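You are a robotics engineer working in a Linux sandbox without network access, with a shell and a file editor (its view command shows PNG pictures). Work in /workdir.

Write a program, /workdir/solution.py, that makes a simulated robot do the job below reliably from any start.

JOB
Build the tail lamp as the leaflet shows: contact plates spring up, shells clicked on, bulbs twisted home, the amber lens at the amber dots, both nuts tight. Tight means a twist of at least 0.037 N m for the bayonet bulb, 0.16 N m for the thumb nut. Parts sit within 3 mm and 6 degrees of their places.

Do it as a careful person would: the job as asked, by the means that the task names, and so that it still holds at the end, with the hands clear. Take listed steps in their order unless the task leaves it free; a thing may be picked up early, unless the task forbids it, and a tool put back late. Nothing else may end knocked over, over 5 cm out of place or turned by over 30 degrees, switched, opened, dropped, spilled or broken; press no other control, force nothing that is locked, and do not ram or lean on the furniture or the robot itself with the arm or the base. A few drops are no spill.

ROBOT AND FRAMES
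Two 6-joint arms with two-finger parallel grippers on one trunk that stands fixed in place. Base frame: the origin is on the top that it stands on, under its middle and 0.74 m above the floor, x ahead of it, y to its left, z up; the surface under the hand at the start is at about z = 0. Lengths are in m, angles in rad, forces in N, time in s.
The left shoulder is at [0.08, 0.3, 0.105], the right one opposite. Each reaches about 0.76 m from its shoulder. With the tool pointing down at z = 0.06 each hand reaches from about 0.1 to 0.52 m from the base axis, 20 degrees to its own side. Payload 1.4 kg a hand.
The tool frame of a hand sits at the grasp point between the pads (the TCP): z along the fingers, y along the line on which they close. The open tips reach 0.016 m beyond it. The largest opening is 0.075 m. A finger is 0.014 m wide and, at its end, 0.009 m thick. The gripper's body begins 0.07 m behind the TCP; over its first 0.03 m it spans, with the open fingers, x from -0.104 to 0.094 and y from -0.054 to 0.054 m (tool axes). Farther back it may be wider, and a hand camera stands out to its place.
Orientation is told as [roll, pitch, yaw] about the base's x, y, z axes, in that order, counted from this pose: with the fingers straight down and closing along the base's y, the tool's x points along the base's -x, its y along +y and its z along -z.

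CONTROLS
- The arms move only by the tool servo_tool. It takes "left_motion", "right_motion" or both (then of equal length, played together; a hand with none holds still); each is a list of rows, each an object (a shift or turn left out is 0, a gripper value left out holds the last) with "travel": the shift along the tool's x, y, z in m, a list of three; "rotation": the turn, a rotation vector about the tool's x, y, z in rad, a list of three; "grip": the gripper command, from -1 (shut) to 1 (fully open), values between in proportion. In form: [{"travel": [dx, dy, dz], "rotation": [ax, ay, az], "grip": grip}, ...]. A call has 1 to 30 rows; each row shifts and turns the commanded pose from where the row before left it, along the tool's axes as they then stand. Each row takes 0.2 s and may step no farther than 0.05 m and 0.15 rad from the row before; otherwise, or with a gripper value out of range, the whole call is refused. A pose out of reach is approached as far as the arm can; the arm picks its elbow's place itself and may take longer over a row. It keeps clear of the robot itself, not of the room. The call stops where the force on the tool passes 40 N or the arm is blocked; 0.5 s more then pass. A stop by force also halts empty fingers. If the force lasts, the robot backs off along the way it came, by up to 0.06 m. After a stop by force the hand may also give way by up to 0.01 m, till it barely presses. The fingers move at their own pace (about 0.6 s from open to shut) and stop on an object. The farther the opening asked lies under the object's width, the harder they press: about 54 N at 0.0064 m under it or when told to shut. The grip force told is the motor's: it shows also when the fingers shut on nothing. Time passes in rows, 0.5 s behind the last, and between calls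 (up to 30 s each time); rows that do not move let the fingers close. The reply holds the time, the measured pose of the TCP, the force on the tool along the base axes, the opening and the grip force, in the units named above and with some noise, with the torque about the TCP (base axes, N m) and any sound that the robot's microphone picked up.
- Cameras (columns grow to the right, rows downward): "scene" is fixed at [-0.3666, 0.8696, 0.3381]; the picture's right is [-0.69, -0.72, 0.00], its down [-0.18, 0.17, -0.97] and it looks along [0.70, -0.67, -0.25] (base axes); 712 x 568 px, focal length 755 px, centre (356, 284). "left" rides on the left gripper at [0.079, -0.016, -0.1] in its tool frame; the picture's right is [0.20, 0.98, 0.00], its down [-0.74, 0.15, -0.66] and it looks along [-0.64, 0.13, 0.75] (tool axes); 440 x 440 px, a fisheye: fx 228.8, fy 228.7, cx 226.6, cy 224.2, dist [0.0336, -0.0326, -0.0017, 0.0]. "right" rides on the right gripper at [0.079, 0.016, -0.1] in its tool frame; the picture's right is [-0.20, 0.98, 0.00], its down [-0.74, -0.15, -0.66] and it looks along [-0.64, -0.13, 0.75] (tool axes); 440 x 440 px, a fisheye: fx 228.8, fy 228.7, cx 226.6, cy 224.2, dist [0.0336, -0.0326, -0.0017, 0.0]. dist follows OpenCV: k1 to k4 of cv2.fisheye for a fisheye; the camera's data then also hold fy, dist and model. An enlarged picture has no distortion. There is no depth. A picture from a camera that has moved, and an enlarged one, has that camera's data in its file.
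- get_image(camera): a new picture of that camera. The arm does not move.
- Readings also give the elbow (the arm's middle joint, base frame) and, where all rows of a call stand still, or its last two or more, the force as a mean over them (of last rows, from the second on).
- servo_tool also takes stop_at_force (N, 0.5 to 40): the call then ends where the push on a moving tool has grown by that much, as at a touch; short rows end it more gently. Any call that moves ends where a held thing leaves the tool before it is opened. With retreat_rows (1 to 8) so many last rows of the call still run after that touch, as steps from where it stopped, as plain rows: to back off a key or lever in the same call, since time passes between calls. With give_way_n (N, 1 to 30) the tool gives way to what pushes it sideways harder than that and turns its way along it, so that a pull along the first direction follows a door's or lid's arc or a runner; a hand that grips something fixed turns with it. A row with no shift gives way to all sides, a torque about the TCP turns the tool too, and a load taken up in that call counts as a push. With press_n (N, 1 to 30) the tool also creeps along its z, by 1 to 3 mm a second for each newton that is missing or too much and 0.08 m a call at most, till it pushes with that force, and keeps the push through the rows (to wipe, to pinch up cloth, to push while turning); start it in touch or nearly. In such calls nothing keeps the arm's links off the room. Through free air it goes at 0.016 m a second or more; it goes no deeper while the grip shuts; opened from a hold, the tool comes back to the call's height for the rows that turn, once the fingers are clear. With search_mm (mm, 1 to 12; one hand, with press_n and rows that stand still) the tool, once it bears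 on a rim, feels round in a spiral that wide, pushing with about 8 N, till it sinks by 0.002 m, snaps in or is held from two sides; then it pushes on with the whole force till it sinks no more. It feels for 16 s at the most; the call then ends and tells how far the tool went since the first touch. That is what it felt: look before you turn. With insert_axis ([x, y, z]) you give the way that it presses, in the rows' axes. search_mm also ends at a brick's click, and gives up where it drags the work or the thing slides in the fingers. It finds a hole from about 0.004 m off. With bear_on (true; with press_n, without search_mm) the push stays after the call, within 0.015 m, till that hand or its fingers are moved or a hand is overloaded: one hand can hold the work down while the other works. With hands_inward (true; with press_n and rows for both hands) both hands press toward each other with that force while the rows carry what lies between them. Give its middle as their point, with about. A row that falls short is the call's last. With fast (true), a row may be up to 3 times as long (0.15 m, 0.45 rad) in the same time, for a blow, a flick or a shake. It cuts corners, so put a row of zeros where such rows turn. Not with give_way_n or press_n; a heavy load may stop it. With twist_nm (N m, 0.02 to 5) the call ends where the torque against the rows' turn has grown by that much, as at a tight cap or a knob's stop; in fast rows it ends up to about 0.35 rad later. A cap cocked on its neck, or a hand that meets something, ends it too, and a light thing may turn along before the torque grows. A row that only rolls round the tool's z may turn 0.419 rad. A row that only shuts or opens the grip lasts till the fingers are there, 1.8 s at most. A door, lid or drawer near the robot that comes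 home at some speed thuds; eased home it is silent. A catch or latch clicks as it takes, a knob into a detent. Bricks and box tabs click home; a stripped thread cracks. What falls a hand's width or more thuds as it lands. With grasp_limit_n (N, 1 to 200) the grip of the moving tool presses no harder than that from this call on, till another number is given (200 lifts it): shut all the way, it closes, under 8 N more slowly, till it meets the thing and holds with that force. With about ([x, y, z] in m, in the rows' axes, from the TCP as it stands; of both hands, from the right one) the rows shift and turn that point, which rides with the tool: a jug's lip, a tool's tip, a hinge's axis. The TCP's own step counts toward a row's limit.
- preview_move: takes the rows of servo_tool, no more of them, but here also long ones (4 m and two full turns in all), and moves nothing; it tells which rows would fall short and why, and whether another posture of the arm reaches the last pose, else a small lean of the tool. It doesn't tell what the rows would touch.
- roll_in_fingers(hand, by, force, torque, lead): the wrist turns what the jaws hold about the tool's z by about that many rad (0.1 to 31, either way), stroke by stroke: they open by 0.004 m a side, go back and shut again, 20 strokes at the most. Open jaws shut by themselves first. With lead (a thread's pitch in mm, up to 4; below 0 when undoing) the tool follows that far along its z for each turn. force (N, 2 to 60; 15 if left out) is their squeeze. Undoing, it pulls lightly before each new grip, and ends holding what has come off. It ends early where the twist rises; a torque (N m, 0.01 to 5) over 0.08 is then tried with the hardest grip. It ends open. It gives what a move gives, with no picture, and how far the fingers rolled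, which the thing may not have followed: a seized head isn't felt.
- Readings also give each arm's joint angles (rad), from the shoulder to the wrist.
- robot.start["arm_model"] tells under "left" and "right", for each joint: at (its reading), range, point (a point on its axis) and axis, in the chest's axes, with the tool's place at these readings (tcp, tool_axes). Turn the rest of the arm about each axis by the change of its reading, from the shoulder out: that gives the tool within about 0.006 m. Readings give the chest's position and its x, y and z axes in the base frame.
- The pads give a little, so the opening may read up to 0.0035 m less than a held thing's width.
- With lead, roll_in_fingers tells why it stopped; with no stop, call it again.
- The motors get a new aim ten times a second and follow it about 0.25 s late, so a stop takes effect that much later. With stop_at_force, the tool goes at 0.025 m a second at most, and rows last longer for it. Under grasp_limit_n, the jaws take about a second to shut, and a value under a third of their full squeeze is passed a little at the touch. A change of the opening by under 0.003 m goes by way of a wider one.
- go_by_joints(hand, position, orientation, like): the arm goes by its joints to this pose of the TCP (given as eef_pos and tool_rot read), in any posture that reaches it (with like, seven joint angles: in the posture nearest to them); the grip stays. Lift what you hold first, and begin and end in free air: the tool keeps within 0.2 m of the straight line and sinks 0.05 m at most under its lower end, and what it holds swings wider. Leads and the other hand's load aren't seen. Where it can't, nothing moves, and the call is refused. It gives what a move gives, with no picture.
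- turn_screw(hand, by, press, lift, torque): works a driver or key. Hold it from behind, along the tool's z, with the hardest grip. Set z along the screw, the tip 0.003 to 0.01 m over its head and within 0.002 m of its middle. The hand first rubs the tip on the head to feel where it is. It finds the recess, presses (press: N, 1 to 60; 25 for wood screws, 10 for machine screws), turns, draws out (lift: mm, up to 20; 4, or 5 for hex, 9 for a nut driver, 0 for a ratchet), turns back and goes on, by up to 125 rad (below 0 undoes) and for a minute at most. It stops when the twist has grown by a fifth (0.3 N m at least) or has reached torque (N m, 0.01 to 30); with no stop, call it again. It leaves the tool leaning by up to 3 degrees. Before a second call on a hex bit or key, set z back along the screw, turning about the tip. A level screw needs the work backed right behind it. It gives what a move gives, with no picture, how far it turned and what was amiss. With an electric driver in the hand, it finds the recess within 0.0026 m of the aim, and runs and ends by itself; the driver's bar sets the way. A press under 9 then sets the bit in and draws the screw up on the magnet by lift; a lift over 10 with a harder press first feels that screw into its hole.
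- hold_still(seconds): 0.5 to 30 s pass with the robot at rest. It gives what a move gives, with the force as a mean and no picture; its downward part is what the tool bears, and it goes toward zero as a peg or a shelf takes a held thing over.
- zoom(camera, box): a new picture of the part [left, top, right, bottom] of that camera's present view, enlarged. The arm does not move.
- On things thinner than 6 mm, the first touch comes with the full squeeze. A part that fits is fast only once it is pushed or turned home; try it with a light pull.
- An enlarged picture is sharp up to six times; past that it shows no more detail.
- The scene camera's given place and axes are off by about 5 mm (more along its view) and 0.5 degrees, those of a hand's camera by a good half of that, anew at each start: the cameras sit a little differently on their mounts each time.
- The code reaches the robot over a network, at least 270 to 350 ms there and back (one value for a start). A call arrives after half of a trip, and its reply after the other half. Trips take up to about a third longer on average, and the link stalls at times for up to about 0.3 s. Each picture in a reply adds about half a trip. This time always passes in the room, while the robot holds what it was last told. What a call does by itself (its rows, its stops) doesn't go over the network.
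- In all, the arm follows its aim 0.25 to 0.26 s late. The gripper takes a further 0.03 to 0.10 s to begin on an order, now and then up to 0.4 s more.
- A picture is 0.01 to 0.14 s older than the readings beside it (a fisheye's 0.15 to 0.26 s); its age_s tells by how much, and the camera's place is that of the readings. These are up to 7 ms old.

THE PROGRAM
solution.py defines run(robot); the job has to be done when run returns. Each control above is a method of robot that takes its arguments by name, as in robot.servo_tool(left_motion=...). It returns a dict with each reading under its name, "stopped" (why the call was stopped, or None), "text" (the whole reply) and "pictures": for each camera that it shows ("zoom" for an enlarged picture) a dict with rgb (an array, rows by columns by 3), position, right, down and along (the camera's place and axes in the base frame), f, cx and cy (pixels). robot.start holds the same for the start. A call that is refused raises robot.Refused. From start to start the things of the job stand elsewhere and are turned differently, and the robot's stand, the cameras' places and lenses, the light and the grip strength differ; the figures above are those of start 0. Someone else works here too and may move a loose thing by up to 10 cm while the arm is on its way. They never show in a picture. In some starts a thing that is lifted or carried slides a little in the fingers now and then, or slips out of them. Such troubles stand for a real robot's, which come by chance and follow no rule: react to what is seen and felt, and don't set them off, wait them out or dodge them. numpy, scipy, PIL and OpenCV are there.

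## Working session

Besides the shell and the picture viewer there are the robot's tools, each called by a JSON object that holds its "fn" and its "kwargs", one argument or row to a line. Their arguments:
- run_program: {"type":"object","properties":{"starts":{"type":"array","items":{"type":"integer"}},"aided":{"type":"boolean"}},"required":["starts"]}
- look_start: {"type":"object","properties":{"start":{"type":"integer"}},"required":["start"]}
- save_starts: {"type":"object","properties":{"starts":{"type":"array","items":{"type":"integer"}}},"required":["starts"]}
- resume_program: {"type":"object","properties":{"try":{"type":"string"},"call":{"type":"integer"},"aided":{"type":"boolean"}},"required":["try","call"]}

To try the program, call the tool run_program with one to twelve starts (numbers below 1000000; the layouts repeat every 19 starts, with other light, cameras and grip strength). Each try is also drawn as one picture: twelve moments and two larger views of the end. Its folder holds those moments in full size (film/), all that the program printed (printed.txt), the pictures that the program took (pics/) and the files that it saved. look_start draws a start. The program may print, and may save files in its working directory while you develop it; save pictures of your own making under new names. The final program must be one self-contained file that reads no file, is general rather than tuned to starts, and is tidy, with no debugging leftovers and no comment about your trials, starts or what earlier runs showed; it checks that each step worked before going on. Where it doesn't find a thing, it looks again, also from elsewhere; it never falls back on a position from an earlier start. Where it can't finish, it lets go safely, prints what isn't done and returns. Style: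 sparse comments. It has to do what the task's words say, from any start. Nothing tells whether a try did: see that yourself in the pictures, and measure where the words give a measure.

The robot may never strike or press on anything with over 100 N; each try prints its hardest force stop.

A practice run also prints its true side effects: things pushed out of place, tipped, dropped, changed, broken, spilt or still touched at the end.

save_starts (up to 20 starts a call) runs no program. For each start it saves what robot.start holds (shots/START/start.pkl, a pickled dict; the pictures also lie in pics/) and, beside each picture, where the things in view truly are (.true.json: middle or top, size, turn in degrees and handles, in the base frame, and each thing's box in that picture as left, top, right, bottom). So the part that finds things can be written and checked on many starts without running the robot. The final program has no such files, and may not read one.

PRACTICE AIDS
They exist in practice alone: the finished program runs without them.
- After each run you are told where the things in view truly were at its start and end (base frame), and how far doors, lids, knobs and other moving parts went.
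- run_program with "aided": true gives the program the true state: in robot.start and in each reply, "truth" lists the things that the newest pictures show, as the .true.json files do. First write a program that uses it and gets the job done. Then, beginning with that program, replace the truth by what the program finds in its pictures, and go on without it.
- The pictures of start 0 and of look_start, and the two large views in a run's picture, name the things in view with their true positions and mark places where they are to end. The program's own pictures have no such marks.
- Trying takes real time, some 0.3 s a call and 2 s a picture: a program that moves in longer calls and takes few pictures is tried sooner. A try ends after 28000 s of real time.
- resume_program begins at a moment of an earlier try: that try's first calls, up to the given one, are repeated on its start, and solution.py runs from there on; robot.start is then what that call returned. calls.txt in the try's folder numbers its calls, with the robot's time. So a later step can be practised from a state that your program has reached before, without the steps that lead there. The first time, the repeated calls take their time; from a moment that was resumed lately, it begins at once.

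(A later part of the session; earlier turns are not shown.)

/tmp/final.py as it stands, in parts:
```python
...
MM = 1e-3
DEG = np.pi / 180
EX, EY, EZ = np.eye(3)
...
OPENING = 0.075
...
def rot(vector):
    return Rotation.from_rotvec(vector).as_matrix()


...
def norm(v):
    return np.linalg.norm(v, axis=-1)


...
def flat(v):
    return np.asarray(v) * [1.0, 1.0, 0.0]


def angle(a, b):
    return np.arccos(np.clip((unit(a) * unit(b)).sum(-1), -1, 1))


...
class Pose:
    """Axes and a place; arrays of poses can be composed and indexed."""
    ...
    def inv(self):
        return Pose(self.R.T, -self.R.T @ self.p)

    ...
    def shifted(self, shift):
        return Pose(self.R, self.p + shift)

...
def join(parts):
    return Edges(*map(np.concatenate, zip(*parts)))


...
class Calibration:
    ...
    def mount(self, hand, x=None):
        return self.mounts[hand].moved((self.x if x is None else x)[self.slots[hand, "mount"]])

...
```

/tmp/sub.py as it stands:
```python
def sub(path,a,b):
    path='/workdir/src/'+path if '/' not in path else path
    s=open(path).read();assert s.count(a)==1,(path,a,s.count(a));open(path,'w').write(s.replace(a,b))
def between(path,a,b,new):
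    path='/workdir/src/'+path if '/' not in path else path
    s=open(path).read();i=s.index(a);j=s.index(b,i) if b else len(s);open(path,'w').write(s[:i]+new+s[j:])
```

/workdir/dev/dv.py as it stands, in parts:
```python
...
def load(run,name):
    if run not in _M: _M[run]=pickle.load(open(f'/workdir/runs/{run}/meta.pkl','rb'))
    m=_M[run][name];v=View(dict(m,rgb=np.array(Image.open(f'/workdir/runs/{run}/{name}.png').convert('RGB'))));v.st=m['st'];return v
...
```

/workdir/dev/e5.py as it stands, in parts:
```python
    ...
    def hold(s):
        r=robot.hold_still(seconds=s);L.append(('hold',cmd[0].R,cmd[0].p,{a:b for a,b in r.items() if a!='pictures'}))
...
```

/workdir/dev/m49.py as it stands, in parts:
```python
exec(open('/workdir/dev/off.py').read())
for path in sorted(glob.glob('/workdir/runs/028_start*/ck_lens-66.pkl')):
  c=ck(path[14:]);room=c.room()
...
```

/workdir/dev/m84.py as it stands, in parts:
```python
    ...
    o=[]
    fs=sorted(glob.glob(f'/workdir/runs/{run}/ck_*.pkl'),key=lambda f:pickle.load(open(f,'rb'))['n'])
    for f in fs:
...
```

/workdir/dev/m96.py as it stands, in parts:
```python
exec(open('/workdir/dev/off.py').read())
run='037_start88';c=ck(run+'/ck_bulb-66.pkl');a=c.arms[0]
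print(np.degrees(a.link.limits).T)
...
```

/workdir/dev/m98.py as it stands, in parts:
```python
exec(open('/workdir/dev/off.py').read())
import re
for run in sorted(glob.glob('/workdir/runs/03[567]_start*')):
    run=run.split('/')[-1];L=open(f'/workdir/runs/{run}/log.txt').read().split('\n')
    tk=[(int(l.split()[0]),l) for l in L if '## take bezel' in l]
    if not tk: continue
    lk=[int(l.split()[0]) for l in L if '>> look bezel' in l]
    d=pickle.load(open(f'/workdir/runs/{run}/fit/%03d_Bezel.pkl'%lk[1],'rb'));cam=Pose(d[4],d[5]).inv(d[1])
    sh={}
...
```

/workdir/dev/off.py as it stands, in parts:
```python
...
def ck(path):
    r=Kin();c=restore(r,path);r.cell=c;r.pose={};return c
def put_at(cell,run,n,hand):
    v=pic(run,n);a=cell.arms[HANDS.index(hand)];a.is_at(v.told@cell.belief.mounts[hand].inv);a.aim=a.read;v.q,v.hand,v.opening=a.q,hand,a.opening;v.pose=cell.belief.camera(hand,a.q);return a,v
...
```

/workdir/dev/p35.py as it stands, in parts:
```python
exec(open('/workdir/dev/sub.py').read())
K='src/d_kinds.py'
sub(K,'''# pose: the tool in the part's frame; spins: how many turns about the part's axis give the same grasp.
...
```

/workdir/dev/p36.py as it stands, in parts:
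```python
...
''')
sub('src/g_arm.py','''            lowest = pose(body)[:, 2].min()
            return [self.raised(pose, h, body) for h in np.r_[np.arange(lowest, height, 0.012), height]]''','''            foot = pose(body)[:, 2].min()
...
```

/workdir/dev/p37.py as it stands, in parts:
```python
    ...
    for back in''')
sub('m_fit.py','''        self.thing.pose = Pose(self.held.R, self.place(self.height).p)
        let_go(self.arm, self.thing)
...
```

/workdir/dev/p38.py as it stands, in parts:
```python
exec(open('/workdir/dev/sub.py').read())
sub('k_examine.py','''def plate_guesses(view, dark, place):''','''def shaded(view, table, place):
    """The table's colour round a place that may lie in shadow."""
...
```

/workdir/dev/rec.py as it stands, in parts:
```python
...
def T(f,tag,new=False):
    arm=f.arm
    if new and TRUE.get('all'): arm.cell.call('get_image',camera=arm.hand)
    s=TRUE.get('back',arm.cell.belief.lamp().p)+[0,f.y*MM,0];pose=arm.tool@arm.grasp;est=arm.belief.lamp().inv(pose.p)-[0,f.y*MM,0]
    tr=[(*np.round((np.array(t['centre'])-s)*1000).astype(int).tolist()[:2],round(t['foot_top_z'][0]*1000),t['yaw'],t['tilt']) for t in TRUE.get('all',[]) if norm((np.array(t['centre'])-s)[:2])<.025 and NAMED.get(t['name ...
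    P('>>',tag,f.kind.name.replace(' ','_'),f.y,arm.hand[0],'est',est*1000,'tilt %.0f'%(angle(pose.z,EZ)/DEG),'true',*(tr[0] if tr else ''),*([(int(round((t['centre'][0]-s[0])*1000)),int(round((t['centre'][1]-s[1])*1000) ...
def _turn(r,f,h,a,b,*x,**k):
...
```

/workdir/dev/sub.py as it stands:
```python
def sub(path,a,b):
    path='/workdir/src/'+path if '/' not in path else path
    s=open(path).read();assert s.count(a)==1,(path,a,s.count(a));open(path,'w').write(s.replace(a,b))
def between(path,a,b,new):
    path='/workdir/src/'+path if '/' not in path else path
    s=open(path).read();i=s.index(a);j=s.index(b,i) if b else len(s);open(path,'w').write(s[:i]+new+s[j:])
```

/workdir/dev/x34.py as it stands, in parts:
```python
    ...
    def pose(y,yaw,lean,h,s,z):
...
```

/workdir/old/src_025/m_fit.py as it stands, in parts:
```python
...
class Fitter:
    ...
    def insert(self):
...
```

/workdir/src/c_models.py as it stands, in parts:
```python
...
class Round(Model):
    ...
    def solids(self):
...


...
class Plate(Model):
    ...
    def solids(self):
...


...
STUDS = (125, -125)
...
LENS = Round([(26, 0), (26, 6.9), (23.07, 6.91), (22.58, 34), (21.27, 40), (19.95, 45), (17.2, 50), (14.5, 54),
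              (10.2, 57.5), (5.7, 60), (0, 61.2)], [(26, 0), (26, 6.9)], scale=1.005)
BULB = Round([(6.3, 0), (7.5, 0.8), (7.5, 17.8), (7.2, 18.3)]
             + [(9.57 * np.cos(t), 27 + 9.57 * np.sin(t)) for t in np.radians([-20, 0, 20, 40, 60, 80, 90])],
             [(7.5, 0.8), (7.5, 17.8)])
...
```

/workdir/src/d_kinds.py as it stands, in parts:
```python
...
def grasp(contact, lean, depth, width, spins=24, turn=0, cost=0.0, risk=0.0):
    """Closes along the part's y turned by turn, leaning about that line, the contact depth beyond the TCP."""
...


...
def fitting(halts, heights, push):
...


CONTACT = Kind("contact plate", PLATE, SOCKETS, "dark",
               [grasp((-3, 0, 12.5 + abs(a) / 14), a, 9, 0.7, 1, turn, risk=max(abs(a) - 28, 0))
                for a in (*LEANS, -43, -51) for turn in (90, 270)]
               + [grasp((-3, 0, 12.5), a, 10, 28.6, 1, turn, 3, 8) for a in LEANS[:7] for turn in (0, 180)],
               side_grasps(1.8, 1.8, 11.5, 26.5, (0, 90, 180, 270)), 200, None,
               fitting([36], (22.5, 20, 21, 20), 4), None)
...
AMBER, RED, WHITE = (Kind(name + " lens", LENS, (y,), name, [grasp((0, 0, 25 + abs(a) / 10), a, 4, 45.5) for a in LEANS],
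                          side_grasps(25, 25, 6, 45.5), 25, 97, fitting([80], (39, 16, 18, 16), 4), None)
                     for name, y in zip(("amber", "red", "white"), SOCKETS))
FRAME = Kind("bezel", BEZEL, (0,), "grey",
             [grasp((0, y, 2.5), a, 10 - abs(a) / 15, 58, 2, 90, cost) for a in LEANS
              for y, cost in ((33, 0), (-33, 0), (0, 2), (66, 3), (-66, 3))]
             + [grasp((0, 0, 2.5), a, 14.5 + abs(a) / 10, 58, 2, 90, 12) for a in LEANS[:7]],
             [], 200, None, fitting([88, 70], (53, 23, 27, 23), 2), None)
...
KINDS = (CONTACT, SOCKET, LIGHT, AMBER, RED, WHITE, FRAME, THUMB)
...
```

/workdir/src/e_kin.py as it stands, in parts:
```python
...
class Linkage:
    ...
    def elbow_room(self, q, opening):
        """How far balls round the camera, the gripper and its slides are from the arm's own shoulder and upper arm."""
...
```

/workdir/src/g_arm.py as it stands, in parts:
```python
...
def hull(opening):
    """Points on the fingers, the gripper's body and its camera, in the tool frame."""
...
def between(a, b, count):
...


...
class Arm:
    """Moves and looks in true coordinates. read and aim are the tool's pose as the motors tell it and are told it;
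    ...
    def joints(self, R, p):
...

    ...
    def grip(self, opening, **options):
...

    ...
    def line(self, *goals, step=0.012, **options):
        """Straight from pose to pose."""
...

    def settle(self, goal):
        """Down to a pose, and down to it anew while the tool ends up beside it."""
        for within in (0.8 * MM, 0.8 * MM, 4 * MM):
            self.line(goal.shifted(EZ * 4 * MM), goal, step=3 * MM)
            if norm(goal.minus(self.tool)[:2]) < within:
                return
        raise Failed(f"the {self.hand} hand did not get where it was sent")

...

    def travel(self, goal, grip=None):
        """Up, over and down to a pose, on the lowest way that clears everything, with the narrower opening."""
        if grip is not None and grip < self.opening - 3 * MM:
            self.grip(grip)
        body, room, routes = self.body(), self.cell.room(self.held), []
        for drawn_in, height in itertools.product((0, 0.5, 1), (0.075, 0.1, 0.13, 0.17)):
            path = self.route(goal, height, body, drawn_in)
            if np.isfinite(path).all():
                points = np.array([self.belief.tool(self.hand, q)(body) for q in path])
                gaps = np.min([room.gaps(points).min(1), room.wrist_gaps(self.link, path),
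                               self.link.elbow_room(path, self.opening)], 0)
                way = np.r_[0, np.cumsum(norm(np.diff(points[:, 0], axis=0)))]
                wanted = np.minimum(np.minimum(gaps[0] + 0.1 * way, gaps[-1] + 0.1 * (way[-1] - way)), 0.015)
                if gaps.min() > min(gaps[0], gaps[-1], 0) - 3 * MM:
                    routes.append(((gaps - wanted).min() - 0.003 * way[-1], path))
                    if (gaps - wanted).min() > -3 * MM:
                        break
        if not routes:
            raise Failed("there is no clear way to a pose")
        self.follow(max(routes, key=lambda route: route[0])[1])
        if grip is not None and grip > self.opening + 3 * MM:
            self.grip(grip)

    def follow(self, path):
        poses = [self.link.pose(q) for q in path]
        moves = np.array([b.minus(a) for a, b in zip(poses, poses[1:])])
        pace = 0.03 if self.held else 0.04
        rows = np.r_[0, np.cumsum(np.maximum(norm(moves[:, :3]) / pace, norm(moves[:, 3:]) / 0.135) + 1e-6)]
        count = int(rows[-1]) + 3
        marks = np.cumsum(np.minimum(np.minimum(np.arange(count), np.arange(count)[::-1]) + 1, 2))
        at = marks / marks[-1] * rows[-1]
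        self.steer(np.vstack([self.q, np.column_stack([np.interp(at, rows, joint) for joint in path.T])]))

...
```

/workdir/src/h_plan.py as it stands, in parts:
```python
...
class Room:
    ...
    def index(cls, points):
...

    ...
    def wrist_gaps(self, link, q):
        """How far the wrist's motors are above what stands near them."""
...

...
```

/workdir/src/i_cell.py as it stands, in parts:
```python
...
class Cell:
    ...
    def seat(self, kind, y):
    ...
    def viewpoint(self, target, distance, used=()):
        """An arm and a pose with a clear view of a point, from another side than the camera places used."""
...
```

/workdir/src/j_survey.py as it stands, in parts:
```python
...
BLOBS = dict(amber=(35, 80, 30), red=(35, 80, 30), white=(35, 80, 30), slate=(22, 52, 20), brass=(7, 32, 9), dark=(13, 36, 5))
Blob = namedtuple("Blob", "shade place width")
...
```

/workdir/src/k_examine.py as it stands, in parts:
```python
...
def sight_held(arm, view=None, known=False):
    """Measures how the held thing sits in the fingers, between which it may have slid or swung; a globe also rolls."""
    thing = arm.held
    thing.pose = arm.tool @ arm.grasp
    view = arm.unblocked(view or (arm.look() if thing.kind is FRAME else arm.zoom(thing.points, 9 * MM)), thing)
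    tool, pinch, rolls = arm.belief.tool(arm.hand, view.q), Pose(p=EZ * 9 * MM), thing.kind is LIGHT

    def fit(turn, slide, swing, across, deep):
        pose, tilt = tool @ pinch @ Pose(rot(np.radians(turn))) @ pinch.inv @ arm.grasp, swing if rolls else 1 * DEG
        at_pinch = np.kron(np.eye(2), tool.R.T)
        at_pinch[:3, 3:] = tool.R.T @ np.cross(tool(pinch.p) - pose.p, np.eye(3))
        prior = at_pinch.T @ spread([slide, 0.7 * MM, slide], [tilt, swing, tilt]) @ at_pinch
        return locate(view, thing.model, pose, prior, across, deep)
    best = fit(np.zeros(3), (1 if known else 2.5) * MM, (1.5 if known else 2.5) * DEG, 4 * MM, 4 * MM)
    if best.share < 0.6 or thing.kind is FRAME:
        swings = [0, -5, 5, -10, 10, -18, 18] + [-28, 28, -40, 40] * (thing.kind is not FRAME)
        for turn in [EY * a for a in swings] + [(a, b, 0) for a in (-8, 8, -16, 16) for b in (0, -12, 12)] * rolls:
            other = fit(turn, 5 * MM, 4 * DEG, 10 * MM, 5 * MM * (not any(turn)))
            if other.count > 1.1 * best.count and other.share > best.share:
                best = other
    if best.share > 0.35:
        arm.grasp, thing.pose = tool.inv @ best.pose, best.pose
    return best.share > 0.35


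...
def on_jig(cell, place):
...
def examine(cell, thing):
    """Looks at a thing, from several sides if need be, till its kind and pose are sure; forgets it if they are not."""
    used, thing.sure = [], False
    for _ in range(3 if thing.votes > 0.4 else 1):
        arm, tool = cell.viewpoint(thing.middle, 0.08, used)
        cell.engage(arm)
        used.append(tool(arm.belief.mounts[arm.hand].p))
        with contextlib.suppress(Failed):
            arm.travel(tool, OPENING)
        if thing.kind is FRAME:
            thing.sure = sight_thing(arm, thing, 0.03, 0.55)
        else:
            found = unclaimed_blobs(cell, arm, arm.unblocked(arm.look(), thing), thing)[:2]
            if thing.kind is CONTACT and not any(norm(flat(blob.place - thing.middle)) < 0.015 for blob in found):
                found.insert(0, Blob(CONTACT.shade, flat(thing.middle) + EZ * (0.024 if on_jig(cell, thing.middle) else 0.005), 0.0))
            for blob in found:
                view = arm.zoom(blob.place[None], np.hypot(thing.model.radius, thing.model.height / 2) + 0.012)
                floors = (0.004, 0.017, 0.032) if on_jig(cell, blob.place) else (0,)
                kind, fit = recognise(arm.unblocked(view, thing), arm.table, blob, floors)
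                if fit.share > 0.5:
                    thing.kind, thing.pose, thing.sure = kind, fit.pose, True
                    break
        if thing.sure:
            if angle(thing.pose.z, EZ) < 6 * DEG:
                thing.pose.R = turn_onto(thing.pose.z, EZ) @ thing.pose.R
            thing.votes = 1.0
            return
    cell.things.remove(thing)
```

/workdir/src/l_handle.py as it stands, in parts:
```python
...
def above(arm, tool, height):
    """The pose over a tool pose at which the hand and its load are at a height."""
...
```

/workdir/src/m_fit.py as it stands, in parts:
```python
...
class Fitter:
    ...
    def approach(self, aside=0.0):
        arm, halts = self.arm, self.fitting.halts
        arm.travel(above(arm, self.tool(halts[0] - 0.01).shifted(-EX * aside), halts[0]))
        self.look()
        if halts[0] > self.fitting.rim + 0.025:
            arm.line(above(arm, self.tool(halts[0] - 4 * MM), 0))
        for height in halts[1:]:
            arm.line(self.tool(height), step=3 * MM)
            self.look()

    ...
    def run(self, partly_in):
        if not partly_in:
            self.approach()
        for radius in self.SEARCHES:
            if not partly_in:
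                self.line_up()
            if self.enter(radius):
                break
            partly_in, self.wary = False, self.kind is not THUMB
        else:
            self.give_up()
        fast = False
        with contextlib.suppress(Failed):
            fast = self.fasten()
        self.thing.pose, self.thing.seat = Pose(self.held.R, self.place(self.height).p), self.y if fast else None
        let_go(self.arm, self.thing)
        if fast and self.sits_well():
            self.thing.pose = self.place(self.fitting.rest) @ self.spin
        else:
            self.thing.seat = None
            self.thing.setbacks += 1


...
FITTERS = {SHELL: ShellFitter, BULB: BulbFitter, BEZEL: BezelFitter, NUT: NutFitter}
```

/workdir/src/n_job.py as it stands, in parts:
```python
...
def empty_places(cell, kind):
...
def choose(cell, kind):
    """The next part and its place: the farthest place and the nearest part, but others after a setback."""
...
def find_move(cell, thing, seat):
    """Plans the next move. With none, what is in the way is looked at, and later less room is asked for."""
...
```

```bash
cd /workdir && cat > dev/p39.py <<'E'
exec(open('/workdir/dev/sub.py').read())
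sub('d_kinds.py','((33, 0), (-33, 0), (0, 2), (66, 3), (-66, 3))','((-33, 0), (0, 2.5), (33, 3), (-66, 3), (66, 5))')
sub('k_examine.py','''    """Measures how the held thing sits in the fingers, between which it may have slid or swung; a globe also rolls."""''',
'''    """Measures how the held thing sits in the fingers, between which it may have slid or swung; a globe also rolls.
    Among the lenses too little of the bezel shows to tell a slide."""''')
sub('k_examine.py','''        for turn in [EY * a''','''        slide = (1 if known and thing.kind is FRAME and thing.pose.p[2] < FRAME.fitting.rim else 5) * MM
        for turn in [EY * a''')
sub('k_examine.py','''other = fit(turn, 5 * MM, 4 * DEG, 10 * MM, 5 * MM * (not any(turn)))''','''other = fit(turn, slide, 4 * DEG, 3 * MM + 1.4 * slide, slide * (not any(turn)))''')
sub('k_examine.py','''            if thing.kind is CONTACT and not any(norm(flat(blob.place - thing.middle)) < 0.015 for blob in found):
                found.insert(0, Blob(CONTACT.shade, flat(thing.middle) + EZ * (0.024 if on_jig(cell, thing.middle) else 0.005), 0.0))
''','''            shade, raised = thing.kind.shade, on_jig(cell, thing.middle)
            if (raised or thing.kind is CONTACT) and not any(norm(flat(blob.place - thing.middle)) < 0.015 for blob in found):
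                found.insert(0, Blob(shade, flat(thing.middle) + EZ * (BLOBS[shade][2] + 19 * raised) * MM, 0.0))
''')
E
python3 dev/p39.py; grep -n "^def locate" -A28 src/b_vision.py; cat > dev/m99.py <<'E'
exec(open('/workdir/dev/off.py').read())
import re,sys
run=sys.argv[1];L=open(f'/workdir/runs/{run}/log.txt').read().split('\n');c=ck(run+'/ck_lens-66.pkl')
lk=[(int(l.split()[0]),l) for l in L if '>> look bezel' in l][:int(sys.argv[2])]
t=[t for t in c.things if t.kind is FRAME][0];t.sure=True
for i,(n,l) in enumerate(lk[1:]):
    hand=dict(l='left',r='right')[l.split()[5]];a,v=put_at(c,run,n,hand);d=pickle.load(open(f'/workdir/runs/{run}/fit/%03d_Bezel.pkl'%n,'rb'))
    tool=Pose(d[0],d[1])@c.belief.mount(hand).inv;c.belief.tool=lambda h,q,x=None:tool;a.held=t;a.opening=v.opening=.0569
    if i==0:
        P=Pose(d[4],d[5]);pinch=Pose(p=EZ*9*MM);a.grasp=pinch@Pose(rot(-EY*18*DEG))@pinch.inv@tool.inv@P
    ok=sight_held(a,v,known=True);h=tool@a.grasp;pin=h.inv(tool(EZ*9*MM))
    print(n,l.split('est')[1][:32],'| now',np.round(h.p[2]/MM,1),'tilt %.0f'%(angle(h.z,EZ)/DEG),'ends',np.round(h(np.outer(STUDS,EY)*MM)[:,2]/MM),'pinch %.1f'%(h(flat(pin))[2]/MM),ok)
    del c.belief.tool
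E
python3 dev/m99.py 037_start84 11; echo; python3 dev/m99.py 037_start90 9; echo; python3 dev/m99.py 037_start94 14
```

```text
206:def locate(view, model, pose, prior, across, deep=0.0, turn=0.0):
207-    """Searches for the model across and along the line of sight and round its own axis, then fits it."""
208-    middle = pose(model.middle)
209-    sight, scale = middle - view.pose.p, view.scale(middle)
210-    step = max(2.0, across * scale / 16, model.radius * scale / 40)
211-    slack = 1.5 * step / (model.radius * scale)
212-    tries = []
213-    for depth, spin in itertools.product(steps(deep, slack * norm(sight)), steps(turn, slack)):
214-        turned = pose @ Pose(rot(EZ * spin))
215-        shift, score = slide_edges(view, model, turned.shifted(unit(sight) * depth), across * scale, step)
216-        ray = view.rays(view.pixels(middle) + shift)
217-        tries.append((score, turned.shifted(ray * (norm(sight) + depth) - sight)))
218-    starts = [pose] + [start for _, start in sorted(tries, key=lambda t: -t[0])[:2]]
219-    fits = [fit_edges([view], model, start, prior, 2.5 * step, pose) for start in starts]
220-    most = max(fit.count / (fit.share + 1e-9) for fit in fits)
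221-    best = max(fits, key=lambda fit: fit.share * most + fit.count)
222-    finer = [fit_edges([view], detail, best.pose, prior, mean=pose) for detail in model.details if best.share > 0.35]
223-    return best._replace(pose=max(finer, key=lambda fit: fit.count, default=best).pose)
224-
225-
471  [-1.3  0.8 67.7] tilt 0 true | now 67.7 tilt 0 ends [69. 67.] pinch 67.4 True
473  [ 0.1  1.6 62.3] tilt 0 true | now 62.3 tilt 0 ends [63. 62.] pinch 62.1 True
479  [-0.8  1.2 52.7] tilt 0 true | now 52.7 tilt 0 ends [53. 53.] pinch 52.7 True
483  [ 1.7  0.6 42.3] tilt 1 true | now 41.5 tilt 1 ends [44. 39.] pinch 41.0 True
487  [ 1.6  1.5 35.8] tilt 2 true | now 25.2 tilt 1 ends [26. 24.] pinch 24.9 True
491  [ 0.9  3.1 36.2] tilt 3 true | now 25.9 tilt 2 ends [28. 24.] pinch 25.4 True
495  [ 0.8  2.7 35.9] tilt 3 true | now 27.2 tilt 3 ends [28. 26.] pinch 26.9 True
499  [ 2.2  9.5 32.8] tilt 4 true | now 25.2 tilt 3 ends [23. 27.] pinch 25.7 True
501  [-0.1 -2.4 50.6] tilt 1 true | now 51.1 tilt 1 ends [52. 50.] pinch 50.7 True
505  [-0.2  0.5 55.5] tilt 0 true | now 55.8 tilt 1 ends [55. 56.] pinch 55.9 True

433  [ 1.   1.2 69.8] tilt 0 true | now 69.8 tilt 0 ends [69. 70.] pinch 70.0 True
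435  [ 0.2  0.6 60.4] tilt 0 true | now 60.4 tilt 0 ends [61. 60.] pinch 60.4 True
440  [ 0.1  0.2 41.8] tilt 0 true | now 41.8 tilt 0 ends [42. 41.] pinch 41.7 True
444  [-0.4  0.9 30.9] tilt 1 true | now 30.9 tilt 1 ends [32. 30.] pinch 30.6 True
448  [-0.2  1.2 22.8] tilt 0 true | now 22.8 tilt 0 ends [22. 24.] pinch 23.0 True

450  [-0.9  1.3 66.1] tilt 4 true | now 66.1 tilt 4 ends [57. 75.] pinch 68.5 True
452  [-0.8  0.5 60.6] tilt 0 true | now 60.6 tilt 0 ends [61. 60.] pinch 60.4 True
458  [ 1.1 -0.2 54.7] tilt 1 true | now 54.8 tilt 1 ends [56. 54.] pinch 54.5 True
462  [-0.2  1.7 47.5] tilt 5 true | now 47.5 tilt 5 ends [58. 37.] pinch 44.6 True
466  [-0.4  2.4 41.7] tilt 7 true | now 41.7 tilt 7 ends [56. 27.] pinch 37.9 True
470  [-0.1 -0.  40.7] tilt 8 true | now 41.3 tilt 7 ends [57. 26.] pinch 37.2 True
474  [-0.3  0.3 41. ] tilt 8 true | now 41.4 tilt 7 ends [57. 26.] pinch 37.3 True
478  [ 0.9  2.7 43.7] tilt 9 true | now 44.1 tilt 8 ends [61. 27.] pinch 39.5 True
482  [ 0.3  0.2 40.8] tilt 8 true | now 40.9 tilt 8 ends [58. 24.] pinch 36.5 True
486  [-0.2  0.7 41.1] tilt 8 true | now 41.1 tilt 8 ends [58. 25.] pinch 36.7 True
490  [ 0.1  3.1 39.8] tilt 8 true | now 39.8 tilt 8 ends [54. 25.] pinch 35.9 True
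494  [ 0.7  1.8 30.3] tilt 5 true | now 29.8 tilt 5 ends [37. 22.] pinch 27.9 True
506  [-1.2  0.7 23.8] tilt 3 true | now 24.1 tilt 3 ends [19. 29.] pinch 25.3 True
```

```bash
cd /workdir && cat > dev/p40.py <<'E'
exec(open('/workdir/dev/sub.py').read())
between('g_arm.py','''        """Up, over and down to a pose, on the lowest way''','''        if not routes:''','''        """Up, over and down to a pose with the narrower opening, on the lowest way that soon gets well clear of everything."""
        if grip is not None and grip < self.opening - 3 * MM:
            self.grip(grip)
        body, room, routes = self.body(), self.cell.room(self.held), []
        for drawn_in, height in itertools.product((0, 0.5, 1), (0.075, 0.1, 0.13, 0.17)):
            path = self.route(goal, height, body, drawn_in)
            if np.isfinite(path).all():
                points = np.array([self.belief.tool(self.hand, q)(body) for q in path])
                gaps = np.min([room.gaps(points).min(1), room.wrist_gaps(self.link, path),
                               self.link.elbow_room(path, self.opening)], 0)
                way = np.r_[0, np.cumsum(norm(np.diff(flat(points[:, 0]), axis=0)))]
                wanted = np.minimum(np.minimum(gaps[0] + 0.3 * way, gaps[-1] + 0.3 * (way[-1] - way)), 0.02)
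                short = np.maximum(wanted - gaps, 0)
                if gaps.min() > min(gaps[0], gaps[-1], 0) - 3 * MM:
                    routes.append((short.max() + 10 * short @ np.gradient(way) + 0.01 * height + 0.003 * way[-1], path))
                    if short.max() < 3 * MM:
                        break
''')
sub('g_arm.py','self.follow(max(routes, key','self.follow(min(routes, key')
E
cp src/g_arm.py /tmp/g_old.py; python3 dev/p40.py; cat > dev/m100.py <<'E'
exec(open('/workdir/dev/off.py').read())
import sys,time,textwrap
s=open('/tmp/g_old.py').read();exec(textwrap.dedent(s[s.index('    def travel('):s.index('    def follow(')]).replace('def travel','def old'));new=Arm.travel
Arm.grip=lambda s,o,**k:setattr(s,'opening',o)
_route=Arm.route;K={}
def route(s,goal,h,body,d):
    p=_route(s,goal,h,body,d);K[id(p)]=(h,d,p);return p
Arm.route=route
def follow(s,p): s.last=p
Arm.follow=follow
def go(a,goal,grip=None):
    r=[]
    for f in(old,new):
        t=time.time()
        try: f(a,goal,grip)
        except Failed: r.append('none');continue
        p=a.last;h,d,_=K[id(p)];room=a.cell.room(a.held);body=a.body();pts=np.array([a.belief.tool(a.hand,q)(body) for q in p])
        way=np.r_[0,np.cumsum(norm(np.diff(flat(pts[:,0]),axis=0)))];mid=(way>.025)&(way<way[-1]-.025)
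        g=room.gaps(pts).min(1)[mid].min() if mid.any() else .099;e=a.link.elbow_room(p,a.opening).min()
        r.append('%d%s(%d,%d)'%(h*100,'d'*int(d*2),g*1000,e*1000))
    if r[-1]!='none': a.q=a.last[-1];a.read=a.aim=a.link.pose(a.q)
    return r[0] if r[0]==r[1] else '>'.join(r)
for run in sys.argv[1:]:
    fs=sorted(glob.glob(f'/workdir/runs/{run}/ck_*.pkl'),key=lambda f:pickle.load(open(f,'rb'))['n']);o=[]
    for f in fs:
        if 'survey' in f: continue
        c=ck(f[len('/workdir/runs/'):]);kind=next((k for k in KINDS if empty_places(c,k)),None)
        if not kind: continue
        t,y=choose(c,kind)
        if t is None: continue
        t.kind=kind
        if kind is not FRAME: t.pose=Pose(p=flat(t.middle))
        try:
            a,tool=c.viewpoint(t.middle,.08);r=[go(a,tool,OPENING)];m=find_move(c,t,c.seat(kind,y));a=m.arm
            r.append(go(a,above(a,t.pose@m.hold,t.top+.015),m.opening));a.held,a.grasp,a.opening=t,m.hold.inv,m.grasp.width
            T=(t.pose@m.hold).shifted(EZ*.022);a.q=a.joints(T.R,T.p)
            if m.final:
                F=FITTERS.get(t.model,Fitter)(m,y);h=F.fitting.halts[0];r.append(go(a,above(a,F.tool(h-.01).shifted(-EX*.09*(kind is FRAME)),h)))
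            else: r.append(go(a,(m.goal@m.hold).shifted(EZ*.02)))
        except Failed as e: r.append('X')
        o.append(kind.name.split()[-1][:2]+' '+' '.join(x for x in r if '>' in x or x in('none','X') or r is None))
    print(run[4:],' | '.join(o),flush=True)
E
time python3 dev/m100.py 037_start88 037_start81 037_start86 037_start85 037_start92 037_start78
```

```text
start88 pl  | pl  | pl 7(15,122)>17(19,97) | sh 10(13,110)>7d(30,96) | sh 7d(23,98)>7d(22,98) | sh  | bu  | bu  | bu  | le 10(13,169)>7d(19,156) 10(14,139)>17(17,124) | le 10(16,50)>17(17,50)
start81 pl  | pl 7(15,29)>17(18,29) | pl 7(21,31)>7(22,31) | sh  | sh 17(12,129)>7d(25,132) | sh 7d(17,131)>7dd(26,73) | bu  | bu  | bu  | le 7(6,202)>10d(22,175) 7(16,218)>7d(19,173) 10(11,188)>7d(18,172) | le 7d(15,171)>17dd(16,151) X | le 10(13,61)>10d(21,61) | be 7d(15,125)>7dd(16,71) | nu  | nu 
start86 pl X | pl  | pl 7(13,78)>7d(27,78) | sh 7(13,116)>7d(31,94) | sh 7(16,54)>17(18,54) | sh 7(13,128)>7d(29,102) | bu  | bu  | bu  | le 7d(14,161)>7dd(16,123) 10(14,162)>13(17,154) | le 7(16,188)>17(17,122) 7(12,187)>7d(23,141) | le 7dd(13,124)>17dd(14,120) 7d(13,141)>17d(13,110) | be 10(14,200)>10d(23,137) | nu 7(15,54)>13(19,54) | nu 
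start85 pl  | pl 7(17,55)>10(19,55) | pl X | sh 7(13,115)>17(18,103) | sh 17(15,33)>7d(19,33) | sh 7dd(16,40)>17dd(18,40) 13d(12,37)>7dd(29,37) | bu  | bu 7d(8,91)>7dd(19,71) | bu 7(13,28)>7d(18,37) 7(15,24)>17(21,24) | le 7(15,52)>7d(18,52) 7d(15,101)>7dd(18,71) 7d(16,166)>10d(19,168) | le 7dd(13,71)>10dd(26,72) | le  | be 7dd(11,71)>10dd(11,71) | nu 7(13,46)>10d(22,46) 7d(13,52)>13d(13,52) | nu 
start92 pl  | pl  | pl  | sh  | sh  | sh  | bu  | bu  | bu  | le 7(8,172)>10d(19,122) 7(13,122)>10(17,122) | le 17(12,116)>7d(21,151) | le 10d(22,110)>7d(17,112) 7(99,156)>7d(18,156) | be 7(13,53)>10(13,53) 10(13,181)>10d(22,157) | nu 17(15,53)>7d(23,53) | nu 
Still running in the background as job /tmp/bash_jobs.1000/b1c9699748f0 (pid 10453).
```

```bash
cd /workdir && kill -- -$(cat /tmp/bash_jobs.1000/b1c9699748f0/pid); cat > dev/p41.py <<'E'
exec(open('/workdir/dev/sub.py').read())
sub('g_arm.py','''                wanted = np.minimum(np.minimum(gaps[0] + 0.3 * way, gaps[-1] + 0.3 * (way[-1] - way)), 0.02)
                short = np.maximum(wanted - gaps, 0)
''','''                wanted = np.minimum(np.minimum(gaps[0] + 0.4 * way, gaps[-1] + 0.4 * (way[-1] - way)), 0.015)
                short = np.maximum(wanted - gaps, 0)
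''')
sub('g_arm.py','short.max() + 10 * short @ np.gradient(way) + 0.01 * height + 0.003 * way[-1]','short.max() + 10 * short @ np.gradient(way) + 0.003 * (height + way[-1])')
sub('g_arm.py','on the lowest way that soon gets well clear of everything','on the lowest way that soon gets clear of everything')
sub('g_arm.py','''    def settle(self, goal):
        """Down to a pose, and down to it anew while the tool ends up beside it."""
        for within in (0.8 * MM, 0.8 * MM, 4 * MM):
''','''    def settle(self, goal, aim=0.8 * MM):
        """Down to a pose, and down to it anew while the tool ends up beside it."""
        for within in (aim, aim, 4 * MM):
''')
sub('m_fit.py','''            arm.line(above(arm, self.tool(halts[0] - 4 * MM), 0))
''','''            arm.settle(above(arm, self.tool(halts[0] - 4 * MM), 0), 4 * MM)
''')
sub('m_fit.py','''            self.thing.seat = None
            self.thing.setbacks += 1
''','''            self.thing.seat, self.thing.sure = None, fast
            self.thing.setbacks += 1
''')
E
python3 dev/p41.py; sed -i 's/^        if t is None: continue/        if t is None or kind not in (AMBER,RED,WHITE,FRAME,SOCKET): continue/' dev/m100.py; (timeout 280 python3 dev/m100.py 037_start88 037_start92 & timeout 280 python3 dev/m100.py 037_start81 037_start85; wait)
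```

```text
start88 sh  | sh 7d(23,98)>7d(22,98) | sh  | le  | le 
start81 sh  | sh  | sh  | le 7(6,202)>7d(13,170) 10(11,188)>17(13,176) | le 7d(15,171)>7d(16,171) X | le 10(23,83)>7(13,83) | be 
start92 sh  | sh  | sh  | le 7(8,172)>7d(13,123) | le  | le 10d(22,110)>7d(17,112) | be 7(13,53)>10(13,53)
start85 sh 7(13,115)>7(13,114) | sh  | sh  | le  | le  | le  | be 7dd(11,71)>10dd(11,71)bash: kill: (-10453) - No such process
```

```bash
cd /workdir && cat > dev/m101.py <<'E'
s=open('/workdir/dev/m100.py').read();exec(s[:s.index('for run in sys.argv')])
run='037_start88';c=ck(run+'/ck_bulb-66.pkl');t=[t for t in c.things if t.kind is AMBER][0];t.sure=True
a,v=put_at(c,run,387,'left');a.opening=.0444;a.held=t
d=pickle.load(open(f'/workdir/runs/{run}/fit/387_lens.pkl','rb'));t.pose=Pose(d[2],d[3]);a.grasp=a.tool.inv@t.pose
q0=a.q;put_at(c,run,389,'left');T=a.tool;T=T.shifted(c.seat(AMBER,66).p+EZ*.064-(T@a.grasp).p);a.q=q0
print(go(a,T))
put_at(c,run,399,'left');G=a.tool;put_at(c,run,393,'left');print(go(a,G))
E
python3 dev/m101.py
```

```text
7(11,176)>13(13,124)
7(8,250)
```

```bash
cd /workdir && cat >> dev/m101.py <<'E'
put_at(c,run,393,'left');body=a.body();room=c.room(t);print(np.vstack(BULB.solids())[:,2].max(),len(a.body())-len(hull(.04)),[len(s) for s in LENS.solids()])
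for dr,h in itertools.product((0,.5),(.075,.1,.13)):
    p=a.route(G,h,body,dr);pts=np.array([a.belief.tool(a.hand,q)(body) for q in p]);way=np.r_[0,np.cumsum(norm(np.diff(flat(pts[:,0]),axis=0)))]
    g=np.min([room.gaps(pts).min(1),room.wrist_gaps(a.link,p),a.link.elbow_room(p,a.opening)],0)
    print(dr,h,' '.join('%d/%d:%d'%(w*1000,P[:,2].min()*1000,x*1000) for w,x,P in zip(way,g,pts)))
E
python3 dev/m101.py; grep -n "def solids" -B1 -A6 src/c_models.py | sed -n 1,30p
```

```text
7(11,176)>13(13,124)
7(8,250)
0.03657 140 [40, 40, 40, 40, 40, 40, 40, 40, 40, 40]
0 0.075 0/57:-5 0/69:-5 0/75:7 0/75:7 0/75:7 0/75:7 0/75:7 20/75:14 40/75:8 61/76:12 80/76:30 100/76:48 119/75:42 138/75:36 138/75:36 138/75:36 138/75:36 138/75:36 138/74:36 138/62:36 138/50:36 138/38:36 138/26:36 138/14:31
0 0.1 0/57:-5 0/69:-5 0/81:12 0/93:22 0/99:27 0/99:27 0/99:27 0/99:27 0/99:27 18/100:38 35/100:37 53/101:37 70/101:44 88/101:52 105/101:47 121/100:41 138/100:36 138/100:36 138/100:36 138/100:36 138/100:36 138/98:36 138/86:36 138/74:36 138/62:36 138/50:36 138/38:36 138/26:36 138/14:31
0 0.13 0/57:-5 0/69:-5 0/81:12 0/93:22 0/105:32 0/117:32 0/129:32 0/129:32 0/129:32 0/129:32 0/129:32 0/129:32 18/130:39 35/130:43 53/131:48 70/131:55 88/131:52 105/131:47 121/130:41 138/129:36 138/129:36 138/129:36 138/129:36 138/129:36 138/122:36 138/110:36 138/98:36 138/86:36 138/74:36 138/62:36 138/50:36 138/38:36 138/26:36 138/14:31
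0.5 0.075 0/57:-5 0/69:-5 0/75:7 0/75:7 13/75:11 26/75:11 40/75:3 53/75:15 67/75:26 82/75:38 96/75:46 111/75:47 126/75:50 141/75:52 156/75:54 156/75:54 170/75:54 183/75:50 196/75:46 209/75:42 222/75:38 234/75:34 247/75:30 247/75:30 258/75:30 270/75:30 281/75:29 293/75:30 304/75:30 315/75:32 326/75:32 337/75:32 348/75:33 359/75:35 369/75:36 369/75:36 369/74:36 369/62:36 369/50:36 369/38:36 369/26:36 369/14:31
0.5 0.1 0/57:-5 0/69:-5 0/81:12 0/93:22 0/99:27 0/99:27 14/100:33 29/100:33 44/100:31 59/100:41 75/100:43 91/100:45 107/100:47 123/100:48 140/100:50 156/100:54 156/100:54 170/100:54 183/100:50 197/100:46 210/100:42 222/100:39 235/100:34 247/100:30 247/100:30 260/100:30 272/100:29 285/100:30 298/100:30 310/100:31 322/100:31 334/100:32 346/100:33 358/100:35 370/100:36 370/100:36 370/98:36 370/86:36 370/74:36 370/62:36 370/50:36 370/38:36 370/26:36 370/14:31
0.5 0.13 0/57:-5 0/69:-5 0/81:12 0/93:22 0/105:32 0/117:32 0/129:32 0/129:32 0/129:32 15/129:35 32/129:37 48/129:39 66/129:41 83/129:43 101/129:46 119/129:48 137/129:50 156/129:54 156/129:54 169/129:54 183/129:50 196/129:46 209/129:42 222/129:38 234/129:34 247/129:30 247/129:30 263/129:30 278/129:30 294/129:31 310/129:31 325/129:32 340/129:32 355/129:35 369/129:36 369/129:36 369/122:36 369/110:36 369/98:36 369/86:36 369/74:36 369/62:36 369/50:36 369/38:36 369/26:36 369/14:31
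66-
67:    def solids(self):
68-        rings = [spokes(20) * r + EZ * z for r, z in zip(self.radii, self.heights)]
69-        return [np.vstack(pair) for pair in zip(rings, rings[1:])]
70-
71-
72-class Nut(Round):
73-    """The thumb nut: smooth for the search, and with its 24 teeth at a phase in each of its details."""
--
130-
131:    def solids(self):
132-        return [np.vstack(self.disc.solids()), self.spring]
133-
134-
135-def block(low, high):
136-    """The corners of a box and the middles of its edges and faces."""
137-    return np.array(list(itertools.product(*np.linspace(low, high, 3).T))) * MM
--
166-
167:    def solids(self):
168-        return [block((-52, y, 0), (52, y + 55, 23)) for y in range(-165, 165, 55)]
169-
170-
171-class Bezel(Model):
172-    radius, height, middle = 100 * MM, 5 * MM, EZ * 2.5 * MM
173-
--
178-
179:    def solids(self):
180-        return [block((-29, y, 0), (29, y + 46, 5)) for y in range(-138, 138, 46)]
```

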